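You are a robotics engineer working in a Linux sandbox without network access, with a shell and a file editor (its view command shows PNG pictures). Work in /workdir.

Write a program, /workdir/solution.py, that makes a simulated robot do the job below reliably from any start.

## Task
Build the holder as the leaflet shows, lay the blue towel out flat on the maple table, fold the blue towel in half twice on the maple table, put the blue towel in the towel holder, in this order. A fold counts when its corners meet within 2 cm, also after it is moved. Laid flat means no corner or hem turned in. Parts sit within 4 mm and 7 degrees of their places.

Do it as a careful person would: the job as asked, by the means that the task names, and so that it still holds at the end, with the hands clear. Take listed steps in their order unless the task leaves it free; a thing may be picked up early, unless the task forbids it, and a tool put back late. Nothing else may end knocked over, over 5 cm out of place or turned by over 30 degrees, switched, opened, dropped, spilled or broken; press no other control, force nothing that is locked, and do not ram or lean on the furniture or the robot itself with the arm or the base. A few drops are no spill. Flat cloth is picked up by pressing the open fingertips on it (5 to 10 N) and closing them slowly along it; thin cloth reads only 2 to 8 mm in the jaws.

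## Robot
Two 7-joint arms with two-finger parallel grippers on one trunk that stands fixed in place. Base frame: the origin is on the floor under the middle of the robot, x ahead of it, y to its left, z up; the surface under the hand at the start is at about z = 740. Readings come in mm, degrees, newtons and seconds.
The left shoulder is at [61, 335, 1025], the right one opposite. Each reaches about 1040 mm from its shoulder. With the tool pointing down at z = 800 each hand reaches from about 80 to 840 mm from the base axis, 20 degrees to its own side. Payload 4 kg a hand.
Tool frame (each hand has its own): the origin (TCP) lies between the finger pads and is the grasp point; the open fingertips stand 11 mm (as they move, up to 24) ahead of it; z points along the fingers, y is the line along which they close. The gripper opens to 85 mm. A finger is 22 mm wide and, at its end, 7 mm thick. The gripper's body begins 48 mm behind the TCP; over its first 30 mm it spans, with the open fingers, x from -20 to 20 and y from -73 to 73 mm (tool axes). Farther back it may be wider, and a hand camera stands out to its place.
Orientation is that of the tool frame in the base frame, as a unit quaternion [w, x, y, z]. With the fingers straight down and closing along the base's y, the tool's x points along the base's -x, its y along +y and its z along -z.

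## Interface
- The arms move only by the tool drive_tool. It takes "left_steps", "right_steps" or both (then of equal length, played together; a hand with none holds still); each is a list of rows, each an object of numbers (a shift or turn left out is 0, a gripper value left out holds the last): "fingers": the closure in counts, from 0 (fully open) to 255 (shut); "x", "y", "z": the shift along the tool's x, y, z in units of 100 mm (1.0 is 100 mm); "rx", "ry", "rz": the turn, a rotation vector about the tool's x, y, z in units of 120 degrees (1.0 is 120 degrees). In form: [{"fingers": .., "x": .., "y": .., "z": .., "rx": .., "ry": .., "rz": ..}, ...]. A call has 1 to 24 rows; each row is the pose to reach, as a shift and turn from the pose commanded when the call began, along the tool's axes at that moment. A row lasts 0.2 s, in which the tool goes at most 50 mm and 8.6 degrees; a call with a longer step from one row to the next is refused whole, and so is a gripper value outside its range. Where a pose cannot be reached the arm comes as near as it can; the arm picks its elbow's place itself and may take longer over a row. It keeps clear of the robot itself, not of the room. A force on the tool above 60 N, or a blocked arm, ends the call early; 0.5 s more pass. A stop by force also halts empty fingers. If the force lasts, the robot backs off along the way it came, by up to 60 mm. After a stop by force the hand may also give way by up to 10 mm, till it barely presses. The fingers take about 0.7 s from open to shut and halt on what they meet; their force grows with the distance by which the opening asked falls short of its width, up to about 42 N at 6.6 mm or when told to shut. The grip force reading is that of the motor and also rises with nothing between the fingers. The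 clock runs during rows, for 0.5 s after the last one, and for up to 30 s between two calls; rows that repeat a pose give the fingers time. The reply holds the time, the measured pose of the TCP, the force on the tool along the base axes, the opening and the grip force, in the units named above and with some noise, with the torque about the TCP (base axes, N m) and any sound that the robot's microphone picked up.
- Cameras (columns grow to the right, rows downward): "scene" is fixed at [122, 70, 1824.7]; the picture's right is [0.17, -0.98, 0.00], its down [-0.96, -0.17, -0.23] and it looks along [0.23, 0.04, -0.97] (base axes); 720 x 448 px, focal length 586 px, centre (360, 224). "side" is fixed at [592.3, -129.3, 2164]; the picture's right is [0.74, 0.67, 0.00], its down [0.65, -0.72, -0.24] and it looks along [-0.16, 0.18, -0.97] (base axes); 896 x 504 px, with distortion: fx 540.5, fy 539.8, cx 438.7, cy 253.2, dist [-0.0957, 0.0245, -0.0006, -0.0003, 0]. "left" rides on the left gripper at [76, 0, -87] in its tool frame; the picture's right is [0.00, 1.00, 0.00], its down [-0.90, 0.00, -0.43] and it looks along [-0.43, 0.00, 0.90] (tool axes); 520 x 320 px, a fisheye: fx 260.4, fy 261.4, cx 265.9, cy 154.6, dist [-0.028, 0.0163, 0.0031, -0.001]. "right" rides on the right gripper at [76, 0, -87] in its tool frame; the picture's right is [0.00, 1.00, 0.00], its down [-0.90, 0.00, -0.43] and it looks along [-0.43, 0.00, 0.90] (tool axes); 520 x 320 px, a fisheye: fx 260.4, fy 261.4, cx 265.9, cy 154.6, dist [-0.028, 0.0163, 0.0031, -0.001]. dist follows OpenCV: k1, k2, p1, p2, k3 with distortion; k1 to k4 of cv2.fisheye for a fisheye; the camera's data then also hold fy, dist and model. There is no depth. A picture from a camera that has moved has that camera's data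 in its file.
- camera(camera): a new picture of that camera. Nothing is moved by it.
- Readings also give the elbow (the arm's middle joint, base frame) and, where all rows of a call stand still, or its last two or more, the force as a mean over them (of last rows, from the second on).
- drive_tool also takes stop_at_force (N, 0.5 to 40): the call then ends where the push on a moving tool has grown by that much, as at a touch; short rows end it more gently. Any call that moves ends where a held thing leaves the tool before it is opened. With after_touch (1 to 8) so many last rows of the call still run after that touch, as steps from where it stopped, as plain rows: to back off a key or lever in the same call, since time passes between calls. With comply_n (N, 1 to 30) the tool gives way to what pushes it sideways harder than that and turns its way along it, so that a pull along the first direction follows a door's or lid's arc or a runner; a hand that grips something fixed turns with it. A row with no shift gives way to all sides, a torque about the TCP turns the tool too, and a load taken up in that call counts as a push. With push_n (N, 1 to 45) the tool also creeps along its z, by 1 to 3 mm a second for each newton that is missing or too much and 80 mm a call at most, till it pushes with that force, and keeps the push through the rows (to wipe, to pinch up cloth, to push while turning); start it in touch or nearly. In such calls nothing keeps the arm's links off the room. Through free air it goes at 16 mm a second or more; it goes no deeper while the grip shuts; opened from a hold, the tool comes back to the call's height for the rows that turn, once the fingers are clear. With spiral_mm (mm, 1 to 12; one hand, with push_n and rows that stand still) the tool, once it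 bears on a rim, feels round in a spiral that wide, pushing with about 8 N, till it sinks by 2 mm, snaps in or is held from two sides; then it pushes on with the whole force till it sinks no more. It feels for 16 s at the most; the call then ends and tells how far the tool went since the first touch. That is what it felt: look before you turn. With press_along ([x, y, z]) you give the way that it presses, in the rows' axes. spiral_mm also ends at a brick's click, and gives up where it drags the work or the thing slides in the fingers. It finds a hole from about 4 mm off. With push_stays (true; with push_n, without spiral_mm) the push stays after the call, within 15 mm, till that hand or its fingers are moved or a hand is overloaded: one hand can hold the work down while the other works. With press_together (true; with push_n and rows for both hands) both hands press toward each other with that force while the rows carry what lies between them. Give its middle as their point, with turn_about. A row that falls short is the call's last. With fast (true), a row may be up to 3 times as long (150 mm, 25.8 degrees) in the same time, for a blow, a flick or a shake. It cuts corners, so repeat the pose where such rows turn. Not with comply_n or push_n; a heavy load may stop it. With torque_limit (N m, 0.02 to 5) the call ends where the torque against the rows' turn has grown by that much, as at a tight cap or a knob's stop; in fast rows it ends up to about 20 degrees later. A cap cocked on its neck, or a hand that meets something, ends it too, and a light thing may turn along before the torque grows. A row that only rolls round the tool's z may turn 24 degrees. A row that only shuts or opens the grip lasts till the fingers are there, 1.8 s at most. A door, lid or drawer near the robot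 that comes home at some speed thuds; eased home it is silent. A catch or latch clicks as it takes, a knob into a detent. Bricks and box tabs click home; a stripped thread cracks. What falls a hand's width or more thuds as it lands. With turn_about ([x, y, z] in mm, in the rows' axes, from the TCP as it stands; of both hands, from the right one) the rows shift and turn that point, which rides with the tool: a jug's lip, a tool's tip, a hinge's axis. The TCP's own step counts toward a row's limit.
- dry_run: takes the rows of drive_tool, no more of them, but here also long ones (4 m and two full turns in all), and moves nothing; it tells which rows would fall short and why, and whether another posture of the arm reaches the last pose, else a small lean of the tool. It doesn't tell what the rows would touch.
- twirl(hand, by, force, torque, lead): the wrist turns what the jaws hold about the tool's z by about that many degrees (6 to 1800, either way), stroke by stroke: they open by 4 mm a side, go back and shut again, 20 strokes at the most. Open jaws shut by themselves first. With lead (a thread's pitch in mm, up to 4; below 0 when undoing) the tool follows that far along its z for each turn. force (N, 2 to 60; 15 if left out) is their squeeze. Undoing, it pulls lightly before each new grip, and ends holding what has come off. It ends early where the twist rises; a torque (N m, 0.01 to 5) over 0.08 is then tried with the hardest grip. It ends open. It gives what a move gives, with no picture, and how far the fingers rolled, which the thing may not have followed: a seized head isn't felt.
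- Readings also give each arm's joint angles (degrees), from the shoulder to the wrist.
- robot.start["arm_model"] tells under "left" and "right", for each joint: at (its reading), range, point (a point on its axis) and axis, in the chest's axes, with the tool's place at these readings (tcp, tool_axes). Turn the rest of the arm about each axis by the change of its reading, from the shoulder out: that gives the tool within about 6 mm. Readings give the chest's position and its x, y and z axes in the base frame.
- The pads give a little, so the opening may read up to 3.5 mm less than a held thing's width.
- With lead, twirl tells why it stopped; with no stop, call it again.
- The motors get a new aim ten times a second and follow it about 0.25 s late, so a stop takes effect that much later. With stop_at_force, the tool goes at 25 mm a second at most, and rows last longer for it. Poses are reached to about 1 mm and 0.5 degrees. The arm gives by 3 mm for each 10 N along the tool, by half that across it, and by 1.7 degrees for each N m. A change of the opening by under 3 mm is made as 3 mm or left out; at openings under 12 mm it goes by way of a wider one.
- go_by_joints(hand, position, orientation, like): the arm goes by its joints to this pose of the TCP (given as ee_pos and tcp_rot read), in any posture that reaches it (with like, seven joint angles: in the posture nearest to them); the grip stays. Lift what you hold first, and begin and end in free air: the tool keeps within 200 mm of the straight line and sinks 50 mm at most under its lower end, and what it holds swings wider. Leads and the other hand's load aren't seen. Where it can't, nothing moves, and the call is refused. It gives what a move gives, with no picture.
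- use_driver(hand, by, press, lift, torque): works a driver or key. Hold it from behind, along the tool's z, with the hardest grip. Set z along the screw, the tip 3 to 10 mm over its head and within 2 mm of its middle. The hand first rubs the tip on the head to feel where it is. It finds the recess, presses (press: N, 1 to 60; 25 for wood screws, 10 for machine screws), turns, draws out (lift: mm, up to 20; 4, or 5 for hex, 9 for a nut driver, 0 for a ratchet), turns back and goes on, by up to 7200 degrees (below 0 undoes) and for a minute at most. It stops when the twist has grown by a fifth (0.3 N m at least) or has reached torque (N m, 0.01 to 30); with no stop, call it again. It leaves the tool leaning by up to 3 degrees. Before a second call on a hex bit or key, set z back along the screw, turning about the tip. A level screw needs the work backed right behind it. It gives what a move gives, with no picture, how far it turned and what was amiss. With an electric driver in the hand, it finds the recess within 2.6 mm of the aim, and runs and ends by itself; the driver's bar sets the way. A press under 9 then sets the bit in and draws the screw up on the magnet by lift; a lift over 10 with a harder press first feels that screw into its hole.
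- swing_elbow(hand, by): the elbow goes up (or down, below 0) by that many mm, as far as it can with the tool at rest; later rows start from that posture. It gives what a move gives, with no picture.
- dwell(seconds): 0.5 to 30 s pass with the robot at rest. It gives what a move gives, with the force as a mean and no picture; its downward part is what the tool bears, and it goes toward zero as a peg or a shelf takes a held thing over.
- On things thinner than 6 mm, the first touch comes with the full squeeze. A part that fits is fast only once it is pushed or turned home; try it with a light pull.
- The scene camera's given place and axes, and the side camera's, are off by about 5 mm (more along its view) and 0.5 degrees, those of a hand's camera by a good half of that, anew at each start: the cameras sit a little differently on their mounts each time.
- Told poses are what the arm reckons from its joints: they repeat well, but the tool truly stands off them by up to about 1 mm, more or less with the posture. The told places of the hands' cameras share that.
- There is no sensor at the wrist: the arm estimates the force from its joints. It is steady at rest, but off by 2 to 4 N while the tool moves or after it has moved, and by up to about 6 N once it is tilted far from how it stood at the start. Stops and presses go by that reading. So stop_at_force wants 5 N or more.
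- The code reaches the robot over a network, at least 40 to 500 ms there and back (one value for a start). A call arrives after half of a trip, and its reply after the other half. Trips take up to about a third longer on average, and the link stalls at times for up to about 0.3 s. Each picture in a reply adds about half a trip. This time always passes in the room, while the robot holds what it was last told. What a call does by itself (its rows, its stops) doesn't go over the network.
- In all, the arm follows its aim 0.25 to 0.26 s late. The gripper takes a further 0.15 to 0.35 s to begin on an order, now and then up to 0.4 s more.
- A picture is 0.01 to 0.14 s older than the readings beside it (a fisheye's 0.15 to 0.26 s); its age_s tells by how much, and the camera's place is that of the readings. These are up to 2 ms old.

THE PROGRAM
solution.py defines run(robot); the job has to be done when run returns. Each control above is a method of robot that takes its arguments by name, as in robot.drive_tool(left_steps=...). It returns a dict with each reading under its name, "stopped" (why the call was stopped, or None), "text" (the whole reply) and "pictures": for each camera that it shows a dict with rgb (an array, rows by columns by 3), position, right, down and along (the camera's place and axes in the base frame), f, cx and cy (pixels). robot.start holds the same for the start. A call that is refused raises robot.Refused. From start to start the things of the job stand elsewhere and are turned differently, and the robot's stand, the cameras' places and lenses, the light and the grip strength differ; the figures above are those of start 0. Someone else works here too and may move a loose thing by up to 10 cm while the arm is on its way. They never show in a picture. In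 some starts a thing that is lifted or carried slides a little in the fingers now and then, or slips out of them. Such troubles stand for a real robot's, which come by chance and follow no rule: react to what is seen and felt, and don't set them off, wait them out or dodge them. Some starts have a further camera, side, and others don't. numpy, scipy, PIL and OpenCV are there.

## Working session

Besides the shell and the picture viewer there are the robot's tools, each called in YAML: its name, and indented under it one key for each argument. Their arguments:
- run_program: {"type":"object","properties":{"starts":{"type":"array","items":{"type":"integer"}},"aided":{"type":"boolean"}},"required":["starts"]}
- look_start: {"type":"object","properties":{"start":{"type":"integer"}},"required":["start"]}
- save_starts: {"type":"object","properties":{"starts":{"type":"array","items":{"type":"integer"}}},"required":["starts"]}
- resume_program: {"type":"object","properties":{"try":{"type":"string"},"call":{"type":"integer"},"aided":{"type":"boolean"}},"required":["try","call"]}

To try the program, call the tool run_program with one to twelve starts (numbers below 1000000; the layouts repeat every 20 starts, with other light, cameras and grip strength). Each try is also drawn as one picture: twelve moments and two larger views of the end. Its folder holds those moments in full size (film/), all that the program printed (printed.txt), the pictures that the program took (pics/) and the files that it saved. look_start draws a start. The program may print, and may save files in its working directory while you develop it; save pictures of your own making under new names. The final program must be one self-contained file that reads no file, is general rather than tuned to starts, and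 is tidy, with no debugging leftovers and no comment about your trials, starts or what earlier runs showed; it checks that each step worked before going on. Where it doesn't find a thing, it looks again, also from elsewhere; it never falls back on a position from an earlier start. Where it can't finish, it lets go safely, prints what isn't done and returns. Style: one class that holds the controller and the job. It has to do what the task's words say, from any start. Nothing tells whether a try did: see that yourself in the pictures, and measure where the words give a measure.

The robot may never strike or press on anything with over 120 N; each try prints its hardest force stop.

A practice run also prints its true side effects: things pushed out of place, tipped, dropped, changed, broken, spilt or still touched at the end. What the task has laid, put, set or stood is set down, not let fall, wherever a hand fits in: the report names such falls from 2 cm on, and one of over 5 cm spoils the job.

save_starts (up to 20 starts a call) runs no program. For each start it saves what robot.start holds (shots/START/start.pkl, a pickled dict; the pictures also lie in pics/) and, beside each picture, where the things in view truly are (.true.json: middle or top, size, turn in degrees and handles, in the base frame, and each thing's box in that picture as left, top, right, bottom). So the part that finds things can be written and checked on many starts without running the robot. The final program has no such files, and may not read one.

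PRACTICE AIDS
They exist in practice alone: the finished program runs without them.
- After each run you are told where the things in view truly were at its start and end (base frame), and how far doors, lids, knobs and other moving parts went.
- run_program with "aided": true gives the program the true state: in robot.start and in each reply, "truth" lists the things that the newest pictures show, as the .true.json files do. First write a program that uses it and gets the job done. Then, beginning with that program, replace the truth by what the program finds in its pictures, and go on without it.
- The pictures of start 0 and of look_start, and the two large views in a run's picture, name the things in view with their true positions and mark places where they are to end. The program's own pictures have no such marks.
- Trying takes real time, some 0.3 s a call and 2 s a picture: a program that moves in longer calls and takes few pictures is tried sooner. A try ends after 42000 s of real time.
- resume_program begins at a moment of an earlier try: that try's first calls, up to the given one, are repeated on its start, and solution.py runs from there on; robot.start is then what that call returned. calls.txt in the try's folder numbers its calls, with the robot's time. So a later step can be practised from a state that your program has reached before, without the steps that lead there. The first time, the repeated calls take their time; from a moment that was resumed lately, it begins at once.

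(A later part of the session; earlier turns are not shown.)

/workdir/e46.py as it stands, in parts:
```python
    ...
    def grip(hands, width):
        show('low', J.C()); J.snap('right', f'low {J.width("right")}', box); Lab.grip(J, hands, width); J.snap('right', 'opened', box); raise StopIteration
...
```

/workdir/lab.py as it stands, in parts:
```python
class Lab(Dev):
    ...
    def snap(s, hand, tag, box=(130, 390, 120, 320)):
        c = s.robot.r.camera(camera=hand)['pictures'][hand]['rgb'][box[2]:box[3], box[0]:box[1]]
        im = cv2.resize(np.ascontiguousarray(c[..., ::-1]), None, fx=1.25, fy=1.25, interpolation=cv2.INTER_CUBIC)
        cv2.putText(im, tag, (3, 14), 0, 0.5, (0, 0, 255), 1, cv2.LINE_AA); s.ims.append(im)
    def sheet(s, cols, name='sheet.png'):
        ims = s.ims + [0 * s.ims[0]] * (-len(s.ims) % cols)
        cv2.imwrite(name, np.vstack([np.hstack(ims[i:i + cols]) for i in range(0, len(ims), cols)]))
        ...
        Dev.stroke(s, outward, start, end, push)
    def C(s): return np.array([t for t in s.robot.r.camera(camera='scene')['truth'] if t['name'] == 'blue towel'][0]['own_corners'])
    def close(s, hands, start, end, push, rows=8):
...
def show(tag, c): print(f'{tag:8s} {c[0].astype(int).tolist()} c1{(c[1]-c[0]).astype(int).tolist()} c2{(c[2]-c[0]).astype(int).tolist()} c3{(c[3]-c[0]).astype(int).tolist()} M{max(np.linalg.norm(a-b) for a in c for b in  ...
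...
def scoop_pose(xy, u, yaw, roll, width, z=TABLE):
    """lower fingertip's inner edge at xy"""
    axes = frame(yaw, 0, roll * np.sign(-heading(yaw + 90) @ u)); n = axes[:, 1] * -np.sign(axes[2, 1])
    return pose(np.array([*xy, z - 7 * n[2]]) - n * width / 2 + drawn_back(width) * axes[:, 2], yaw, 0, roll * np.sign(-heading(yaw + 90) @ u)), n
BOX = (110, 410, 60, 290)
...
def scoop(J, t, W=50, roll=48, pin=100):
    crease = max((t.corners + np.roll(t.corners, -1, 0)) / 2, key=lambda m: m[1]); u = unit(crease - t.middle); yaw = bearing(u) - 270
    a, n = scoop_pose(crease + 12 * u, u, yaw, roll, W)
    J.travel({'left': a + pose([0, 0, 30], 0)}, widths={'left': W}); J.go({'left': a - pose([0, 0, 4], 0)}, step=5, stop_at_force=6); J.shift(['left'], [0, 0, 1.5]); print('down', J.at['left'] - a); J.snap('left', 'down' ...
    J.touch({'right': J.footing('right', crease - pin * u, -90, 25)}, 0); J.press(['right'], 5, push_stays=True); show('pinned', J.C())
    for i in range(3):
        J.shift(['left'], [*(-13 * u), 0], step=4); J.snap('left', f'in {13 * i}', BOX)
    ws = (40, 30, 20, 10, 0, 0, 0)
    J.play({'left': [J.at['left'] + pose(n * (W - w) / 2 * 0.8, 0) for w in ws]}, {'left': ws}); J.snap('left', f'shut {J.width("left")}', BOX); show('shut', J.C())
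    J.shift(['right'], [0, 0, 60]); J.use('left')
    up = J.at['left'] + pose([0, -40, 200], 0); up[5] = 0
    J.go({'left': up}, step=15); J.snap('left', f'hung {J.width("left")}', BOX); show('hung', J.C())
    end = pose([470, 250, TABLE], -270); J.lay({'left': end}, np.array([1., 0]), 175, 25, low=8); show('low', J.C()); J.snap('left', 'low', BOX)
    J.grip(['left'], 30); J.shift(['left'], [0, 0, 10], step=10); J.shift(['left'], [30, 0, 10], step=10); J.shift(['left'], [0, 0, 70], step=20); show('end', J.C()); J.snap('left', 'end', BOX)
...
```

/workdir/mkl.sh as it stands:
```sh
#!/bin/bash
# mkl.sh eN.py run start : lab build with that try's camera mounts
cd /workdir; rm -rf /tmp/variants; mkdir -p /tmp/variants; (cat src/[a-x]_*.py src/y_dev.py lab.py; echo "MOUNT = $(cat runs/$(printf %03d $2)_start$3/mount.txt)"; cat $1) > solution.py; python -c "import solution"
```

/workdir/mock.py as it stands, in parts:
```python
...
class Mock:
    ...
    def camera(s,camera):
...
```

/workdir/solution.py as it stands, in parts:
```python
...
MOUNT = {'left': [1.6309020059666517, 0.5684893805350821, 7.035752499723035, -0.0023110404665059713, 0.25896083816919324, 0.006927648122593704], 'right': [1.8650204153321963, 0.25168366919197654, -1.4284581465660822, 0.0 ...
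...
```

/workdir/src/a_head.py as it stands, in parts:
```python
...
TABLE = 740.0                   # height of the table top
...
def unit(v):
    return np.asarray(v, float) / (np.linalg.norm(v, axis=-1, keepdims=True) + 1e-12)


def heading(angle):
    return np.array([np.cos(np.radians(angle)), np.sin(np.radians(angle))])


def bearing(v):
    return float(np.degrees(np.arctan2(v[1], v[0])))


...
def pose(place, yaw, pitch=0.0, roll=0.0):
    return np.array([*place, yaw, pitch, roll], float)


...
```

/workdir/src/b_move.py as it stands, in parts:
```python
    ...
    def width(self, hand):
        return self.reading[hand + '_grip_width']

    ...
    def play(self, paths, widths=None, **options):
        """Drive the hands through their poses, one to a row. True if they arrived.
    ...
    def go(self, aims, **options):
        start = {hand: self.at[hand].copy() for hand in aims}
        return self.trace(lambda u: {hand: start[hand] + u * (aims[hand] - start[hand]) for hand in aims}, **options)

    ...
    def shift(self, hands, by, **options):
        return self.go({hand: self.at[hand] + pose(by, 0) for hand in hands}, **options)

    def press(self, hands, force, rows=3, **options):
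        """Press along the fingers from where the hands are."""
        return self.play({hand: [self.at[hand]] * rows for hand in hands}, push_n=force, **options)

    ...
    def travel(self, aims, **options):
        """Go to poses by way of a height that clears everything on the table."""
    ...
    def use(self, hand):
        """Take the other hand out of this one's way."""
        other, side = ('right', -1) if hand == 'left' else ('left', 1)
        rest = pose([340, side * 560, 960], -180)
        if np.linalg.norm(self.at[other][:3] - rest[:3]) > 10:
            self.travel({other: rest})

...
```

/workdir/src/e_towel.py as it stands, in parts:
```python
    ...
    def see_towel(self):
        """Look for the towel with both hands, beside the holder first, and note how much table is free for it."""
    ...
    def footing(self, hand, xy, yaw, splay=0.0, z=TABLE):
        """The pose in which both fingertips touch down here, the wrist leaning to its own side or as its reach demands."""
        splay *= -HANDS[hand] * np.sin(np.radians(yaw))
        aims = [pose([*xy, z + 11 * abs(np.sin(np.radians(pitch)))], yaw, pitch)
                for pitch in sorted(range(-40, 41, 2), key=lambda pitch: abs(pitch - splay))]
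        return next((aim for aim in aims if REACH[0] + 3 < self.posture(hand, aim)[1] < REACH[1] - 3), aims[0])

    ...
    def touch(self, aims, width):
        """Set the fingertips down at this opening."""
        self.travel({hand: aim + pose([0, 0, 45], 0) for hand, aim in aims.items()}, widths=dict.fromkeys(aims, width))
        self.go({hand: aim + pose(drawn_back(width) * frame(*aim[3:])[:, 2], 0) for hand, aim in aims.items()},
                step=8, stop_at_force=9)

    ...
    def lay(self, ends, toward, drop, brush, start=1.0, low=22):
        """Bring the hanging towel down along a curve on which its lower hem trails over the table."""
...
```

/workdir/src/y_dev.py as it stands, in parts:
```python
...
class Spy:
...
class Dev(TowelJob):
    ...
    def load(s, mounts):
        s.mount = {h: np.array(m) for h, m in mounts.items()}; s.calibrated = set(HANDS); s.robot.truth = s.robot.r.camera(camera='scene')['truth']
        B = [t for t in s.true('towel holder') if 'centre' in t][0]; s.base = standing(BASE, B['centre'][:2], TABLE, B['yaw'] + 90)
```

View /workdir/v/a.png

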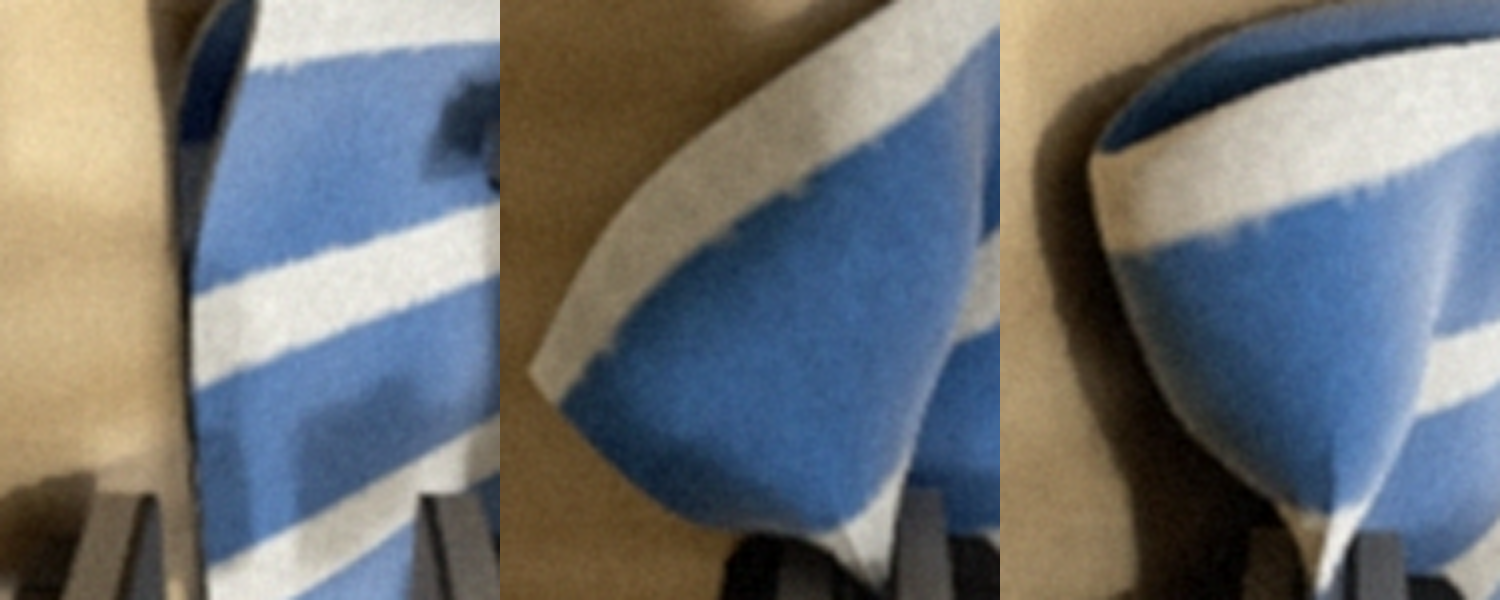

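```bash
cd /workdir; cat >> lab.py <<'E'
def rel(J, tag):
    """corners in the packet's own frame: along (toward the crease), across"""
    T = [t for t in J.robot.r.camera(camera='scene')['truth'] if t['name'] == 'blue towel'][0]; c = np.array(T['own_corners']); m = np.array(T['centre'])[:2]
    u = heading(bearing(m - c[:, :2].mean(0)) - 34.7); v = np.array([u[1], -u[0]]); d = c[:, :2] - c[:, :2].mean(0)
    print(f"{tag:8s} along {np.round(d @ u).astype(int).tolist()} across {np.round(d @ v).astype(int).tolist()} z {(c[:, 2] - 740).astype(int).tolist()} M{max(np.linalg.norm(a-b) for a in c for b in c):.0f} top {T['top_z'] - 740:.0f}".replace(', ', ' ')); return c
def rehang(J, t, W=50, roll=48, pin=100, bite=27, keep=0.8, shake=0, side=0):
    crease = max((t.corners + np.roll(t.corners, -1, 0)) / 2, key=lambda m: m[1]); u = unit(crease - t.middle); yaw = bearing(u) - 270; crease = crease + side * np.array([u[1], -u[0]])
    a, n = scoop_pose(crease + 12 * u, u, yaw, roll, W)
    J.travel({'left': a + pose([0, 0, 30], 0)}, widths={'left': W}); J.go({'left': a - pose([0, 0, 4], 0)}, step=5, stop_at_force=6); J.shift(['left'], [0, 0, 1.5])
    J.touch({'right': J.footing('right', crease - pin * u, -90, 25)}, 0); J.press(['right'], 5, push_stays=True)
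    J.shift(['left'], [*(-(12 + bite) * u), 0], step=4); J.snap('left', 'in', BOX)
    ws = np.r_[np.linspace(W, 0, 6)[1:], 0, 0]
    J.play({'left': [J.at['left'] + pose(n * (W - w) / 2 * keep, 0) for w in ws]}, {'left': ws}); J.snap('left', f'shut {J.width("left")}', BOX); rel(J, 'shut')
    J.shift(['right'], [0, 0, 60]); J.use('left')
    up = pose([410, J.lane[0] + 150, TABLE + 215], -180)
    J.go({'left': J.at['left'] + pose([0, -20, 60], 0)}, step=15); J.go({'left': up}, step=18); show('hung', J.C())
    if shake:
        J.play({'left': [up + pose([shake * np.sin(i * np.pi / 2) * (1 - i / 16), 0, 15 * (-1) ** i * (i < 14)], 0) for i in range(1, 17)] + [up] * 6}); show('shaken', J.C())
    J.lay({'left': pose([410, J.lane[0] + 290, TABLE], -180)}, np.array([0, 1.]), 190, 40, low=10); J.snap('left', 'low', BOX)
    J.grip(['left'], 30); J.shift(['left'], [0, 0, 10], step=10); J.shift(['left'], [0, 30, 10], step=10); J.shift(['left'], [0, 0, 70], step=20); rel(J, 'end'); J.snap('left', 'end', BOX)
E
cat > e52.py <<'E'
def run(robot):
    J = Lab(Spy(robot)); J.load(MOUNT); rel(J, 'start')
    try:
        for k in (dict(bite=27), dict(bite=15, shake=25), dict(bite=15, shake=25)):
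            t = J.see_towel(); print(k, round(t.stray), t.sides.round()); rehang(J, t, **k)
    finally: J.sheet(4)
E
./mkl.sh e52.py 58 153
```

```text
(no output)
```

resume_program:
  try: "064_start153"
  call: 28
  aided: true

```text
start 153: the program ran to its end; ended at 248 s after 108 calls; force stops 0; side effects: none; picture: runs/068_start153/film.png
truly, at the start (base frame, mm): towel holder middle [407.0, -124.0, 749.0], turned -103.0 degrees; side slat middle [367.0, 609.0, 782.0], turned -94.0 degrees; side slat middle [364.0, 569.0, 782.0], turned -94.0 degrees; cross slat middle [361.0, 529.0, 786.0], turned -94.0 degrees; blue towel middle [382.0, 236.0, 761.0], its own corners [[458.0, 146.0, 741.0], [402.0, 233.0, 741.0], [352.0, 397.0, 741.0], [470.0, 241.0, 741.0]], 27% lying open; maple table top [585.0, 220.0, 740.0], turned -90.0 degrees; towel holder top [389.0, -120.0, 759.0], turned -103.0 degrees; slat board middle [364.0, 569.0, 754.0], turned -94.0 degrees; towel holder leaflet middle [692.0, 206.0, 873.0], turned -90.0 degrees
truly, at the end (base frame, mm): towel holder middle [407.0, -124.0, 749.0], turned -103.0 degrees; side slat middle [367.0, 609.0, 782.0], turned -94.0 degrees; side slat middle [364.0, 569.0, 782.0], turned -94.0 degrees; cross slat middle [361.0, 529.0, 786.0], turned -94.0 degrees; blue towel middle [394.0, 196.0, 756.0], its own corners [[460.0, 187.0, 742.0], [359.0, 199.0, 741.0], [490.0, 319.0, 741.0], [449.0, 158.0, 759.0]], 24% lying open; maple table top [585.0, 220.0, 740.0], turned -90.0 degrees; towel holder top [389.0, -120.0, 759.0], turned -103.0 degrees; slat board middle [364.0, 569.0, 754.0], turned -94.0 degrees; towel holder leaflet middle [692.0, 206.0, 873.0], turned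 -90.0 degrees
start    along [-55 15 91 -51] across [-101 -24 130 -5] z [1 1 1 1] M272 top 71
{'bite': 27} 38 [160. 237. 109. 223.]
shut     along [-64 15 109 -60] across [-90 -25 108 7] z [1 1 1 5] M263 top 77
hung     [460,146,741] c1[-57,86,0] c2[-73,61,220] c3[-2,-11,76] M240
end      along [-40 36 68 -64] across [-56 2 110 -55] z [1 2 1 16] M212 top 72
{'bite': 15, 'shake': 25} 36 [147. 157. 203. 153.]
shut     along [-44 32 81 -69] across [-54 4 100 -50] z [1 2 1 17] M212 top 59
hung     [466,176,741] c1[-69,66,1] c2[14,-19,175] c3[11,3,21] M211
shaken   [466,176,741] c1[-70,66,1] c2[12,-16,172] c3[3,1,19] M207
end      along [-26 73 -4 -44] across [-27 -25 133 -81] z [1 2 6 11] M218 top 65
{'bite': 15, 'shake': 25} 17 [183. 224. 119. 175.]
shut     along [-29 71 10 -52] across [-22 -31 116 -63] z [1 2 1 15] M190 top 64
hung     [464,181,742] c1[-96,31,0] c2[10,19,168] c3[-38,16,18] M199
shaken   [464,180,742] c1[-95,33,0] c2[10,19,167] c3[-15,-4,14] M198
end      along [-26 76 -29 -21] across [-24 -32 111 -55] z [2 1 1 19] M178 top 59
```

```bash
cd /workdir; sed -n '194,232p' runs/064_start153/calls.txt | cut -c1-90
```

```text
194 400.6 s drive_tool
195 403.9 s drive_tool
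196 404.1 s camera
197 405.1 s drive_tool
198 406.1 s drive_tool
199 407.2 s drive_tool
200 408.3 s drive_tool
201 408.5 s camera
202 408.9 s camera
203 409.3 s camera
204 413.9 s drive_tool
205 414.1 s camera
206 415.9 s drive_tool
207 417.2 s drive_tool
208 420.1 s drive_tool
209 421.4 s drive_tool
210 425.8 s drive_tool
211 427.1 s drive_tool
212 428.6 s drive_tool
213 428.8 s camera
214 429.1 s camera
215 431.3 s drive_tool
216 431.5 s camera
217 434.9 s drive_tool
218 436.1 s drive_tool
219 440.0 s drive_tool
220 440.1 s camera
221 440.4 s camera
222 443.3 s drive_tool
223 444.4 s drive_tool
224 446.1 s drive_tool
225 447.6 s drive_tool
226 447.8 s camera
227 449.0 s drive_tool
228 451.2 s drive_tool
229 457.1 s go_by_joints
230 461.1 s drive_tool
231 461.3 s camera
232 461.7 s camera
```

resume_program:
  try: "064_start153"
  call: 225
  aided: true

```text
start 153: the program ran to its end; ended at 635 s after 109 calls; force stops 0; side effects: none; picture: runs/069_start153/film.png
truly, at the start (base frame, mm): towel holder middle [407.0, -124.0, 749.0], turned -103.0 degrees; side slat middle [367.0, 609.0, 782.0], turned -94.0 degrees; side slat middle [364.0, 569.0, 782.0], turned -94.0 degrees; cross slat middle [361.0, 529.0, 786.0], turned -94.0 degrees; blue towel middle [382.0, 236.0, 761.0], its own corners [[458.0, 146.0, 741.0], [402.0, 233.0, 741.0], [352.0, 397.0, 741.0], [470.0, 241.0, 741.0]], 27% lying open; maple table top [585.0, 220.0, 740.0], turned -90.0 degrees; towel holder top [389.0, -120.0, 759.0], turned -103.0 degrees; slat board middle [364.0, 569.0, 754.0], turned -94.0 degrees; towel holder leaflet middle [692.0, 206.0, 873.0], turned -90.0 degrees
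truly, at the end (base frame, mm): towel holder middle [407.0, -124.0, 749.0], turned -103.0 degrees; side slat middle [385.0, -220.0, 777.0], turned -103.0 degrees; side slat middle [429.0, -29.0, 777.0], turned -103.0 degrees; cross slat middle [515.0, -149.0, 793.0], turned -13.0 degrees; blue towel middle [407.0, 229.0, 747.0], its own corners [[397.0, 97.0, 741.0], [339.0, 161.0, 744.0], [331.0, 149.0, 741.0], [351.0, 136.0, 741.0]], 28% lying open; maple table top [585.0, 220.0, 740.0], turned -90.0 degrees; towel holder top [390.0, -120.0, 759.0], turned -103.0 degrees; slat board middle [364.0, 570.0, 754.0], turned -94.0 degrees; towel holder leaflet middle [692.0, 206.0, 873.0], turned -90.0 degrees
start    along [5 7 -9 -3] across [14 10 -15 -9] z [1 6 1 3] M33 top 35
{'bite': 27} 17 [198. 158. 192. 134.]
shut     along [6 8 -10 -4] across [15 10 -16 -9] z [1 6 1 3] M34 top 32
hung     [413,159,741] c1[-28,6,39] c2[-38,36,18] c3[-34,26,18] M55
end      along [34 1 -20 -15] across [10 -4 -9 2] z [1 8 1 2] M57 top 46
{'bite': 15, 'shake': 25} 14 [203. 140. 180. 135.]
shut     along [32 2 -19 -15] across [11 -4 -8 2] z [1 8 1 2] M55 top 49
hung     [405,172,741] c1[-53,-9,58] c2[-55,12,29] c3[-39,5,21] M79
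shaken   [416,184,741] c1[-67,-30,59] c2[-67,-3,29] c3[-46,-12,20] M94
end      along [28 -7 -18 -3] across [22 -24 -13 14] z [1 6 1 1] M58 top 37
{'bite': 15, 'shake': 25} 22 [204. 137. 199. 138.]
shut     along [29 -7 -19 -4] across [22 -23 -13 14] z [1 6 1 1] M60 top 33
hung     [396,152,741] c1[-54,7,58] c2[-58,37,33] c3[-44,25,28] M80
shaken   [392,154,741] c1[-49,-2,58] c2[-54,30,31] c3[-40,17,27] M76
end      along [21 -3 -15 -3] across [53 -29 -22 -2] z [1 4 1 1] M86 top 38
```

View /workdir/runs/069_start153/sheet.png

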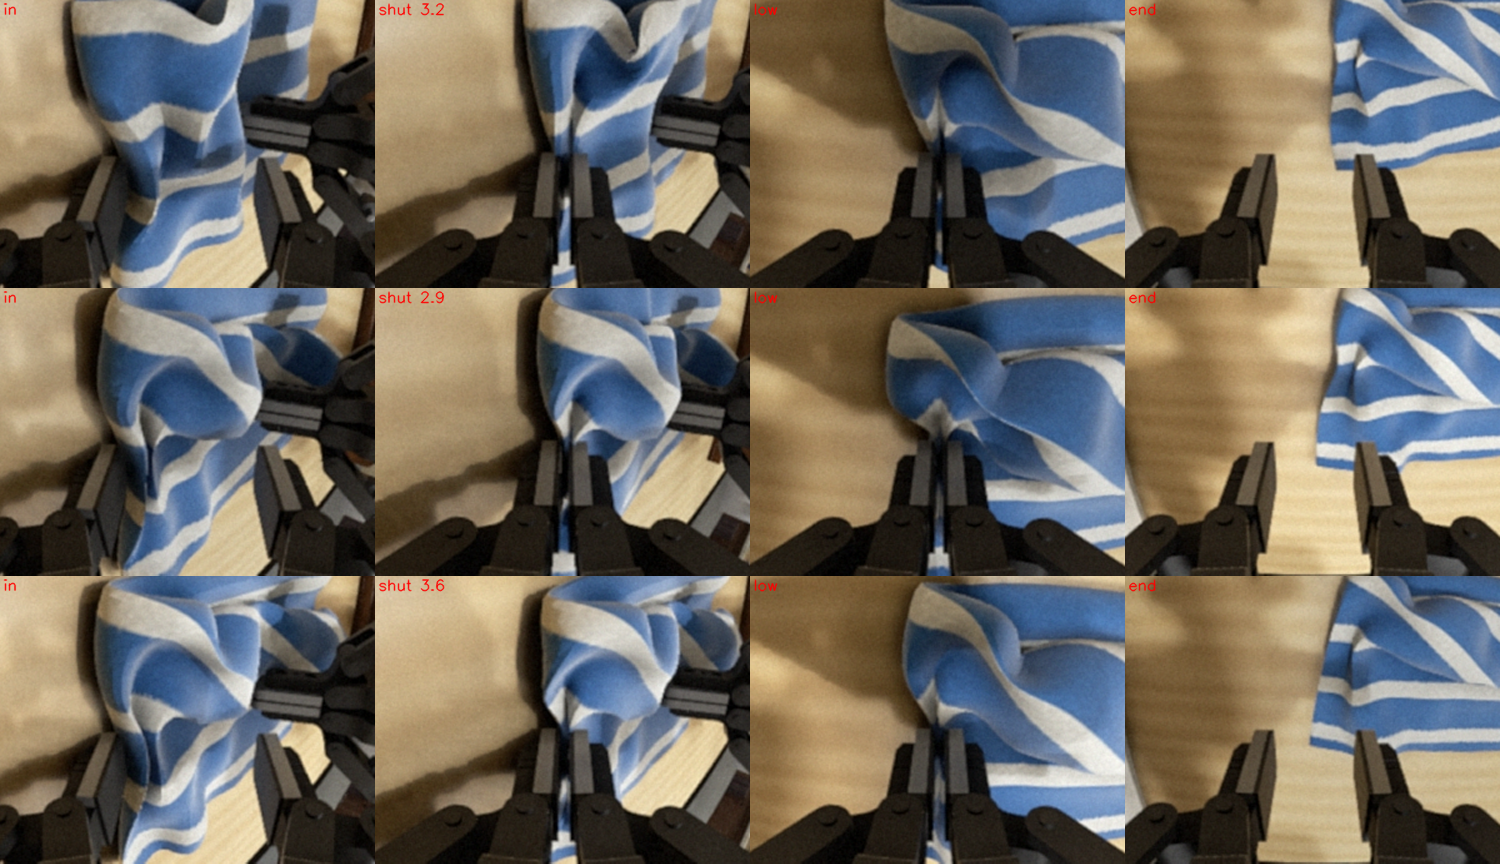

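```bash
cd /workdir; for r in 053 054 055 056 057; do echo "== $r"; sed -n '/^def run/,$p' runs/${r}_start128/solution.py | cut -c1-260 | head -24; cat runs/${r}_start128/printed.txt | cut -c1-150 | head -24; done
```

```text
== 053
def run(robot):
    J = Lab(Spy(robot)); J.load(MOUNT); hand = 'right'; J.use(hand)
    def C(): return np.array([t for t in robot.camera(camera='scene')['truth'] if t['name'] == 'blue towel'][0]['own_corners'])[:2, :2]
    for force, step, pitch in ((7, 5, 0), (7, 1, 0), (2, 5, 0), (2, 1, 0), (20, 5, 0), (20, 1, 0), (40, 3, 0), (7, 5, 20), (20, 5, 20), (7, 15, 0)):
        c = C(); xy = c.max(0) + [16, 16]
        aim = pose([*xy, TABLE + 11 * np.sin(np.radians(pitch))], -180, pitch)
        if J.at[hand][2] > 800: J.touch({hand: aim}, 0)
        else: J.go({hand: aim + pose([0, 0, 12], 0)}); J.go({hand: aim}, step=8, stop_at_force=9)
        J.press([hand], force); a = C(); z = J.tip(hand)[2]
        J.shift([hand], [15, 0, 0], step=step, push_n=force); b = C()
        J.shift([hand], [-15, 0, 0], step=step, push_n=force); d = C()
        print(force, step, pitch, f'z{z:.1f}', 'at', a.ravel(), 'in', (b - a).ravel(), 'out', (d - b).ravel(), J.reading['stopped'])
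        J.shift([hand], [0, 0, 14])
7 5 0 z742.3 at [355. -78. 347. -71.] in [14.  1. 14.  1.] out [-12.   1. -12.   1.] None
7 1 0 z742.4 at [355. -76. 347. -69.] in [13.  0. 13.  0.] out [-10.   0. -10.   0.] None
2 5 0 z742.5 at [355. -77. 346. -69.] in [14.  0. 14.  0.] out [-13.   0. -13.  -1.] None
2 1 0 z742.5 at [356. -77. 347. -70.] in [13.  0. 13.  0.] out [-13.   0. -13.   0.] None
20 5 0 z741.8 at [356. -77. 347. -70.] in [13.  2. 13.  2.] out [-7.  0. -7.  1.] None
20 1 0 z742.2 at [356. -77. 347. -70.] in [13.  2. 13.  2.] out [-7.  1. -6.  1.] None
40 3 0 z742.0 at [356. -77. 347. -69.] in [12.  4. 13.  3.] out [ 0.  0. -1.  1.] None
7 5 20 z745.6 at [362. -75. 352. -70.] in [13.  1. 13.  0.] out [-11.  -2.  -9.   0.] None
20 5 20 z745.7 at [363. -77. 354. -70.] in [9. 3. 8. 2.] out [-6.  0. -5.  0.] None
7 15 0 z742.2 at [359. -77. 350. -69.] in [13.  1. 13.  0.] out [-11.   0. -11.   1.] None
== 054
def run(robot):
    J = Lab(Spy(robot)); J.load(MOUNT); hand = 'right'; J.use(hand)
    def C(): return np.array([t for t in robot.camera(camera='scene')['truth'] if t['name'] == 'blue towel'][0]['own_corners'])[:, :2]
    def L(c): return np.array([np.linalg.norm(c[0] - c[3]), np.linalg.norm(c[1] - c[2])]).round()
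    for width, force, inset, y, pitch in ((84, 7, 16, 120, 0), (84, 7, 16, 135, 0), (84, 20, 30, 120, 0), (84, 3, 16, 110, 0), (66, 7, 16, 120, 0), (66, 20, 16, 132, 0), (84, 7, 26, 120, 14),
                                   (48, 7, 16, 120, 0), (48, 20, 16, 132, 0), (84, 7, 60, 120, 0)):
        aim = pose([352 + inset, y, TABLE + 11 * np.sin(np.radians(pitch))], 0 if pitch else -180, pitch)
        if pitch: aim[3:5] = -180, -pitch
        if J.at[hand][2] > 800: J.touch({hand: aim}, width)
        else: J.go({hand: aim + pose([0, 0, 12], 0)}, widths={hand: width}, hold=2); J.go({hand: aim + pose(drawn_back(width) * frame(*aim[3:])[:, 2], 0)}, step=8, stop_at_force=9)
        a = C(); J.stroke({hand: (0, 0)}, width, width - 30, force); b = C(); J.snap(hand, f'{width} {force} {inset} {L(b) - L(a)}'); st = J.reading['stopped']
        J.stroke({hand: (0, 0)}, width - 30, width, force); d = C(); J.snap(hand, f'after {L(d)}')
        print(width, force, inset, y, pitch, 'at', L(a), 'in', L(b) - L(a), 'after', L(d), d.ravel(), st)
        J.shift([hand], [0, 0, 14])
    J.sheet(6)
84 7 16 120 0 at [396. 386.] in [-34. -34.] after [380. 370.] [350. -68. 342. -60. 338. 310. 345. 312.] None
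84 7 16 135 0 at [382. 372.] in [-29. -30.] after [376. 366.] [346. -65. 339. -57. 335. 309. 342. 311.] None
84 20 30 120 0 at [377. 367.] in [-73. -75.] after [299. 287.] [339. -25. 332. -16. 317. 271. 324. 274.] None
84 3 16 110 0 at [318. 307.] in [-37. -37.] after [312. 301.] [336. -37. 329. -29. 310. 271. 316. 274.] None
66 7 16 120 0 at [312. 302.] in [-33. -34.] after [304. 294.] [334. -32. 327. -25. 305. 268. 312. 271.] None
66 20 16 132 0 at [308. 297.] in [-42. -43.] after [237. 225.] [314.   1. 309.  10. 294. 235. 299. 238.] None
84 7 26 120 14 at [251. 239.] in [-48. -51.] after [241. 228.] [313.  -4. 308.   5. 291. 232. 296. 236.] None
48 7 16 120 0 at [244. 232.] in [-37. -40.] after [230. 217.] [312.   1. 307.  10. 286. 226. 292. 230.] None
48 20 16 132 0 at [235. 221.] in [-40. -45.] after [183. 162.] [300.  27. 296.  39. 279. 200. 285. 209.] None
84 7 60 120 0 at [188. 167.] in [-18. -18.] after [181. 160.] [305.  23. 301.  34. 282. 193. 287. 203.] None
== 055
def run(robot):
    J = Lab(Spy(robot)); J.load(MOUNT); t = J.see_towel(); J.shots = HANDS
    J.fold(t, np.array([0, 1.]), np.array([t.middle[0], np.mean(J.lane) + 85]), {'left': 28, 'right': 0}, 3, {'left': 15, 'right': 18}, 82)
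    for h in HANDS: J.snap(h, 'end', (60, 460, 12, 320)); J.ims[-1] = cv2.resize(J.ims[-1], (325, 250))
    t = J.see_towel(); J.say('FOLDED', []); J.shots = ['right']
    J.relay(t, np.array([0, 1.]), 34, 5); t = J.see_towel(); J.sheet(5)
    print(re.sub(r' F\[.*?\]| #\d+ t\d+\(\d+\)', '', open('say.txt').read()))
import re
SEE p2 stray 9 sides [132. 398. 136. 398.] mid [409. 123.] | open 0.51 top 759 L 398 389 S 11 8 D 396 391 [[355,-78,1],[347,-71,1],[346,318,5],[353,32
closed  l: [459.9 118.2 747.1] w8.5 r: [359.9 120.1 742.8] w5.3
pinched  l: [460.2 119.6 783.1] w3.7 r: [359.4 118.  777. ] w5.3
hung open 0.06 top 957 L 13 24 S 9 13 D 23 17 [[363,115,15],[364,113,24],[353,134,22],[364,128,17]] 
low  l: [461.6 199.4 756.2] w3.9 r: [360.6 203.3 752.2] w5.3
low open 0.22 top 785 L 9 22 S 5 15 D 21 7 [[364,38,3],[368,41,5],[352,55,1],[365,47,2]] 
SEE p4 stray 10 sides [195. 134. 193. 140.] mid [418. 130.] | open 0.26 top 769 L 9 21 S 5 15 D 21 7 [[376,22,3],[379,25,5],[363,38,1],[376,31,2]] 
FOLDED 
closed  l: [340.6 559.4 960.9] w85.1 r: [407.9 215.9 743.9] w3.2
pinched  l: [340.8 559.4 960.8] w85.1 r: [406.9 212.6 776.1] w2.3
hung open 0.12 top 988 L 91 18 S 74 151 D 88 136 [[416,194,1],[372,228,50],[356,236,50],[499,232,1]] 
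w  r: [400.3 200.6 750.1] w2.3
SEE p6 stray 17 sides [208. 119. 187. 118.] mid [399. 108.] | open 0.24 top 788 L 70 9 S 80 141 D 74 148 [[416,70,1],[354,19,2],[355,28,1],[452,130,2]

== 056
def run(robot):
    J = Lab(Spy(robot)); J.load(MOUNT); t = J.see_towel(); J.shots = ['right']
    J.relay(t, np.array([0, 1.]), np.array([440, 130.]), np.array([1., 0]), TABLE); t = J.see_towel()
    J.relay(t, np.array([1., 0]), np.array([400, 160.]), np.array([0, 1.]), TABLE, 70, 12); t = J.see_towel()
    J.sheet(6)
    print(re.sub(r' F\[.*?\]| #\d+ t\d+\(\d+\)| l: .*?w[\d.]+', '', open('say.txt').read()))
import re
SEE p2 stray 10 sides [194. 134. 193. 140.] mid [418. 130.] | open 0.26 top 769 L 9 21 S 5 15 D 21 7 [[376,22,3],[379,25,5],[363,38,1],[376,31,2]] 
closed  r: [413.1 173.8 743.7] w6.4
pinched  r: [411.9 171.3 777.2] w6.0
hung open 0.08 top 977 L 12 30 S 18 8 D 18 22 [[352,158,89],[366,157,101],[347,175,87],[351,170,92]] 
low  r: [414.2 130.3 766. ] w6.0
low open 0.18 top 801 L 11 15 S 15 5 D 15 11 [[302,190,3],[316,185,6],[314,199,1],[312,195,3]] 
low  r: [399.1 131.2 748.9] w6.4
low  r: [440.3 129.5 731.4] w82.3
SEE p4 stray 11 sides [133. 196. 133. 205.] mid [396. 127.] | open 0.26 top 773 L 26 23 S 10 5 D 30 18 [[292,186,1],[301,182,4],[321,193,1],[318,189,2
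closed  r: [451.6 129.  743.8] w10.8
pinched  r: [449.5 126.7 777.2] w6.4
hung open 0.07 top 993 L 22 18 S 21 5 D 24 13 [[435,189,84],[437,191,105],[453,196,99],[449,193,101]] 
low  r: [399.7 140.2 766.2] w6.0
low open 0.19 top 804 L 24 10 S 21 6 D 29 4 [[336,13,1],[334,34,5],[328,41,1],[333,37,2]] 
low  r: [400.7 127.5 753.8] w6.4
low  r: [400.  157.  734.6] w71.3
SEE p6 stray 11 sides [131. 138. 140. 170.] mid [396.  94.] | open 0.21 top 786 L 24 10 S 21 6 D 29 5 [[337,15,1],[334,35,5],[329,43,1],[334,39,2]] 

== 057
def run(robot):
    J = Lab(Spy(robot)); J.load(MOUNT); t = J.see_towel(); J.shots = ['right']
    J.relay(t, np.array([0, 1.]), np.array([430, 130.]), np.array([1., 0]), TABLE, 82, 28); t = J.see_towel()
    J.relay(t, np.array([1., 0]), np.array([400, 150.]), np.array([0, 1.]), TABLE, 82, 38); t = J.see_towel()
    J.sheet(6)
    print(re.sub(r' F\[.*?\]| #\d+ t\d+\(\d+\)| l: .*?w[\d.]+', '', open('say.txt').read()))
import re
SEE p2 stray 10 sides [195. 134. 192. 140.] mid [418. 130.] | open 0.26 top 769 L 9 21 S 5 15 D 21 7 [[376,22,3],[379,25,5],[363,38,1],[376,31,2]] 
closed  r: [415.5 156.8 744.4] w9.2
pinched  r: [415.2 156.  778.2] w5.5
hung open 0.08 top 962 L 7 27 S 7 21 D 21 12 [[375,148,93],[379,144,97],[358,158,87],[378,154,91]] 
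low  r: [404.6 130.3 765.9] w5.5
low open 0.15 top 799 L 5 14 S 4 18 D 16 6 [[318,177,4],[321,179,5],[324,192,1],[322,174,2]] 
low  r: [389.2 130.5 748. ] w5.5
.. open 0.15 top 782 L 7 17 S 2 16 D 18 7 [[307,181,4],[308,182,5],[320,193,1],[313,179,2]] 
low  r: [432.  131.  734.1] w75.7
.. open 0.23 top 773 L 8 18 S 2 14 D 19 7 [[318,183,2],[319,184,3],[334,194,1],[326,182,2]] 
SEE p4 stray 10 sides [136. 199. 136. 173.] mid [410. 127.] | open 0.24 top 773 L 8 19 S 2 16 D 21 8 [[317,182,2],[318,184,3],[334,194,1],[325,181,2]]
closed  r: [426.4 128.4 743.6] w8.7
pinched  r: [423.5 126.5 776.5] w7.1
hung open 0.07 top 953 L 5 20 S 4 18 D 17 7 [[406,189,110],[403,188,112],[410,196,95],[409,185,109]] 
low  r: [400.  124.  765.4] w6.4
low open 0.13 top 804 L 3 12 S 3 14 D 11 4 [[337,66,4],[339,64,5],[330,58,1],[340,67,3]] 
low  r: [403.1 109.7 751.8] w6.9
.. open 0.12 top 794 L 5 9 S 10 14 D 10 10 [[331,66,5],[336,58,3],[327,58,1],[336,68,4]] 
low  r: [397.3 148.5 732.7] w83.5
.. open 0.15 top 784 L 8 13 S 13 12 D 5 18 [[326,61,3],[332,50,1],[322,59,1],[329,68,3]] 
SEE p6 stray 9 sides [137. 110. 137. 109.] mid [393. 100.] | open 0.16 top 784 L 7 13 S 14 10 D 4 18 [[325,61,3],[331,49,1],[322,59,1],[328,67,3]] 
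```

```bash
cd /workdir; for r in 059 060 061 062 063; do echo "== $r"; [ $r != 063 ] && sed -n '/^def run/,$p' runs/${r}_start153/solution.py | cut -c1-250 | head -16; cat runs/${r}_start153/printed.txt | cut -c1-150 | head -24; done
```

```text
== 059
def run(robot):
    J = Lab(Spy(robot)); J.load(MOUNT); c = J.C(); y0 = c[:, 1].mean()
    for width, force, x, dy, rows, stages in ((82, 7, 358, -8, 8, (0,)), (82, 7, 358, -8, 2, (70, 55, 40, 25, 12, 0)), (82, 7, 370, -8, 8, (0,)), (82, 7, 370, 3, 8, (0,)), (82, 3, 370, -8, 8, (0,)),
                                       (82, 12, 370, -8, 8, (0,)), (82, 7, 370, -8, 20, (0,)), (82, 7, 382, -8, 8, (0,))):
        aims = {'left': pose([458, y0 + dy, TABLE + 11 * np.sin(np.radians(28))], -180, 28), 'right': pose([x, y0 + dy, TABLE], 0, 0)}
        for h in aims: aims[h][3] = wrap(aims[h][3], J.easy_yaw(h, aims[h][:2]))
        if J.at['left'][2] > 800: J.touch(aims, width)
        else: J.go({h: a + pose([0, 0, 14], 0) for h, a in aims.items()}, widths=dict.fromkeys(aims, width), hold=2); J.go({h: a + pose(drawn_back(width) * frame(*a[3:])[:, 2], 0) for h, a in aims.items()}, step=8, stop_at_force=9)
        J.press(HANDS, force); a = J.C(); w = width; out = []
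        for st in stages:
            J.close(HANDS, w, st, force, rows); w = st; b = J.C(); out.append(LL(a) - LL(b)); J.snap('right', f'{force} {x} {dy} w{st} {out[-1]}')
        ws = J.width('left'), J.width('right')
        J.close(HANDS, 0, width, 4); J.shift(HANDS, [0, 0, 14]); d = J.C()
        print(width, force, x, dy, rows, 'before', LL(a), 'gathered', *out, ws, (b - a)[:, :2].ravel(), 'after', LL(d), d[:, :2].ravel())
    J.sheet(5)
82 7 358 -8 8 before [396. 392.] gathered [75. 78.] (3.6, 5.2) [  2.  38.   2.  41.   5. -37.   0. -37.] after [390. 384.] [357.  65. 354.  72. 353. 4
82 7 358 -8 2 before [390. 384.] gathered [7. 9.] [29. 30.] [38. 39.] [55. 57.] [66. 69.] [69. 72.] (4.0, 7.6) [ -3.  34.  -4.  38.   3. -34.   2. -35
82 7 370 -8 8 before [389. 381.] gathered [71. 73.] (3.6, 4.9) [  3.  38.   2.  40.  10. -33.  10. -33.] after [387. 379.] [374.  62. 367.  73. 374. 4
82 7 370 3 8 before [387. 379.] gathered [69. 70.] (4.0, 8.5) [  3.  38.   3.  38.  -2. -32.  -1. -31.] after [385. 376.] [386.  65. 378.  75. 374. 45
82 3 370 -8 8 before [385. 376.] gathered [66. 70.] (3.6, 7.6) [ -2.  33.  -3.  36.   3. -34.   2. -33.] after [377. 364.] [387.  68. 377.  82. 381. 4
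82 12 370 -8 8 before [377. 364.] gathered [68. 69.] (3.6, 8.5) [ -1.  36.  -2.  38.   7. -31.   7. -32.] after [373. 361.] [397.  70. 384.  84. 394. 
82 7 370 -8 20 before [373. 361.] gathered [73. 76.] (3.2, 4.0) [  6.  39.   5.  38.  10. -38.   9. -34.] after [364. 350.] [404.  73. 391.  86. 405. 
82 7 382 -8 8 before [365. 351.] gathered [77. 77.] (3.2, 3.6) [  2.  38.   1.  39.   7. -39.   7. -39.] after [357. 347.] [412.  77. 399.  87. 412. 4
== 060
def run(robot):
    J = Lab(Spy(robot)); J.load(MOUNT); c = J.C(); y0 = c[:, 1].mean(); show('start', c)
    x, dy, force = variant([(358, -8, 7), (372, -8, 7), (358, 0, 7)]); width = 82
    aims = {'left': pose([458, y0 + dy, TABLE + 11 * np.sin(np.radians(28))], -180, 28), 'right': pose([x, y0 + dy, TABLE], 0, 0)}
    J.touch(aims, width); J.press(HANDS, force); J.close(HANDS, width, 0, force); show('closed', J.C()); J.snap('right', f'closed {J.width("right")}')
    for up in (4, 16, 20, 30, 40, 40, 30, 0):
        J.shift(HANDS, [0, 0, up], step=10 if up < 30 else 20, hold=2 * (up < 5)); show(f'{J.tip("right")[2]-740:.0f} {J.width("right")}', J.C()); J.snap('right', f'{J.tip("right")[2]-740:.0f}')
    for cam in ('scene', 'side'):
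        try: cv2.imwrite(cam + '.png', robot.camera(camera=cam)['pictures'][cam]['rgb'][..., ::-1])
        except robot.Refused: pass
    ends = {h: a + pose([0, 95, 0], 0) for h, a in aims.items()}
    J.lay(ends, np.array([0, 1.]), 154, 70, low=8); show('low', J.C()); J.snap('right', 'low')
    J.sheet(5)
start    [348,64,741] c1[-3,6,1] c2[-1,399,7] c3[5,397,0] M399
VARIANT (358, -8, 7)
closed   [344,100,741] c1[-8,14,2] c2[5,325,8] c3[7,324,0] M325
4 5.9    [344,100,741] c1[-8,14,2] c2[5,325,8] c3[7,324,0] M325
19 4.9   [337,106,741] c1[-7,15,2] c2[10,314,8] c3[13,313,0] M314
42 4.9   [334,114,741] c1[-7,14,2] c2[13,297,8] c3[16,296,0] M297
71 4.9   [333,136,741] c1[-7,15,1] c2[12,253,8] c3[15,252,0] M253
111 4.9  [332,173,741] c1[-6,15,1] c2[11,176,5] c3[15,175,0] M176
152 4.9  [332,230,741] c1[-4,14,8] c2[12,67,1] c3[17,63,0] M68
182 4.9  [341,260,755] c1[-13,0,21] c2[6,19,1] c3[16,8,0] M37
182 4.9  [341,259,756] c1[-13,0,21] c2[5,22,1] c3[15,11,0] M37
low      [330,198,742] c1[-9,18,3] c2[3,16,-1] c3[17,7,0] M28
== 061
def run(robot):
    J = Lab(Spy(robot)); J.load(MOUNT); c = J.C(); y0 = c[:, 1].mean(); show('start', c)
    x, dy, force = variant([(358, -8, 7), (372, -8, 7), (358, 0, 7)]); width = 82
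    aims = {'left': pose([458, y0 + dy, TABLE + 11 * np.sin(np.radians(28))], -180, 28), 'right': pose([x, y0 + dy, TABLE], 0, 0)}
    J.touch(aims, width); J.press(HANDS, force); J.close(HANDS, width, 0, force); show('closed', J.C()); J.snap('right', f'closed {J.width("right")}')
    for up in (4, 16, 20, 30, 40, 40, 30, 0):
        J.shift(HANDS, [0, 0, up], step=10 if up < 30 else 20, hold=2 * (up < 5)); show(f'{J.tip("right")[2]-740:.0f} {J.width("right")}', J.C()); J.snap('right', f'{J.tip("right")[2]-740:.0f}')
    for cam in ('scene', 'side'):
        try: cv2.imwrite(cam + '.png', robot.camera(camera=cam)['pictures'][cam]['rgb'][..., ::-1])
        except robot.Refused: pass
    ends = {h: a + pose([0, 95, 0], 0) for h, a in aims.items()}
    J.lay(ends, np.array([0, 1.]), 154, 70, low=8); show('low', J.C()); J.snap('right', 'low')
    J.sheet(5)
start    [348,64,741] c1[-3,6,1] c2[-1,399,7] c3[5,397,0] M399
VARIANT (372, -8, 7)
closed   [345,101,741] c1[-2,6,1] c2[5,325,8] c3[9,324,0] M325
7 5.9    [345,101,741] c1[-2,6,1] c2[5,324,8] c3[9,324,0] M324
20 4.3   [343,106,741] c1[-3,6,1] c2[5,313,8] c3[9,312,0] M313
44 4.3   [340,115,741] c1[-3,6,1] c2[6,294,8] c3[10,294,0] M294
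74 4.3   [338,137,741] c1[-2,6,1] c2[6,251,8] c3[10,250,0] M251
114 4.3  [336,173,741] c1[-2,7,1] c2[6,178,6] c3[10,178,0] M178
153 4.3  [336,229,741] c1[0,6,4] c2[3,67,0] c3[7,56,0] M67
184 4.3  [340,259,759] c1[-1,-2,10] c2[2,17,0] c3[7,7,-2] M22
184 4.3  [340,254,759] c1[-1,-1,10] c2[2,24,0] c3[8,15,-2] M27
low      [333,203,742] c1[0,6,4] c2[6,7,-1] c3[15,-2,-1] M18
== 062
def run(robot):
    J = Lab(Spy(robot)); J.load(MOUNT); t = J.see_towel(); show('start', J.C()); box = (110, 410, 60, 290)
    J.cn = lambda *a: None
    orig = J.shift; state = {'n': 0}
    def grip(hands, width):
        show('low', J.C()); J.snap('right', f'low {J.width("right")}', box); Lab.grip(J, hands, width); J.snap('right', 'opened', box); raise StopIteration
    J.grip = grip
    try: J.fold(t, np.array([0, 1]), np.array([t.middle[0], np.mean(J.lane) + 85]), WIDE, 6, (15, 30), (28, 0), 1.0)
    except StopIteration: pass
    del J.grip; at = J.at['right'].copy()
    J.shift(HANDS, [0, 0, 60], step=20); J.snap('right', 'up', box); show('up', J.C()); J.cn = None; Dev.cn(J, 'up')
    J.shift(['left'], [0, 150, 60]); J.go({'right': at + pose([-50, 0, 50], 0)}, widths={'right': 85}, hold=2); J.snap('right', 'side', box)
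    J.robot.dwell(seconds=5); J.snap('right', 'later', box); Dev.cn(J, 'later'); print('calls', J.robot.calls)
    J.sheet(3); print(open('say.txt').read()[-400:])
start    [348,64,741] c1[-3,6,1] c2[-1,399,7] c3[5,397,0] M399
low      [312,224,741] c1[4,-1,2] c2[22,-12,0] c3[47,-33,0] M57
up       [315,216,741] c1[3,-1,2] c2[21,-11,0] c3[46,-32,0] M56
calls 22
, -0.3, -1.2] w3.6 r: [369.9 256.1 778.6] F[-0.3, -0.2, -1.9] w4.0
low #17 t444(208)  l: [459.2 351.5 756.5] F[-2.4, -2.2, 7.2] w3.6 r: [371.5 353.2 751.6] F[2.0, -0.2, 3.1] w4.0
up open 0.27 top 766 L 56 21 S 4 33 D 24 53 [[315,216,1],[318,215,3],[336,205,1],[361,184,1]] #19 t448(234) 
later open 0.27 top 766 L 56 21 S 4 33 D 24 53 [[315,216,1],[318,215,3],[336,205,1],[361,184,1]] #22 t452(245) 

== 063
-8 [397. 393.] [-3.  6.] [-6.  2.] closed in [39 40 49 46] x [0 1 -4 -4] 3.6 up in [41 44 48 46] x [-4 -4 -3 -4] 3.6 [364. 354.]
0 [395. 387.] [-4.  8.] [-6.  0.] closed in [36 35 33 32] x [17 18 8 5] 4.3 up in [30 30 33 33] x [18 19 7 5] 4.3 [391. 383.]
-4 [396. 389.] [-4.  8.] [-3.  1.] closed in [40 43 35 35] x [-5 -6 -1 -2] 3.6 up in [43 46 36 35] x [-4 -6 -1 -2] 3.6 [381. 370.]
4 [395. 386.] [-6. 10.] [-2.  1.] closed in [35 37 37 34] x [0 0 3 3] 4.0 up in [32 35 43 35] x [2 1 -3 2] 3.6 [390. 372.]
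8 [395. 379.] [-7. 10.] [-5. -6.] closed in [35 42 34 29] x [-17 -20 9 15] 3.2 up in [33 41 37 32] x [-16 -19 7 13] 3.2 [377. 351.]
-12 [395. 370.] [-11.  16.] [-10.  -9.] closed in [45 48 35 27] x [-6 -5 -21 -16] 4.0 up in [44 50 38 30] x [-2 -2 -22 -17] 4.0 [366. 332.]
12 [395. 362.] [-14.  17.] [-15. -16.] closed in [38 37 42 40] x [-13 -10 -20 -24] 6.5 up in [37 37 45 42] x [-11 -9 -22 -24] 6.5 [390. 355.]
-8 [397. 364.] [-11.  16.] [-13. -18.] closed in [38 35 28 29] x [17 18 9 10] 10.8 up in [37 35 32 32] x [18 19 11 12] 10.4 [343. 313.]
0 [397. 367.] [-10.  13.] [-14. -18.] closed in [36 37 30 32] x [-7 -5 5 2] 7.2 up in [38 39 36 37] x [-5 -3 1 -1] 4.9 [360. 330.]
```

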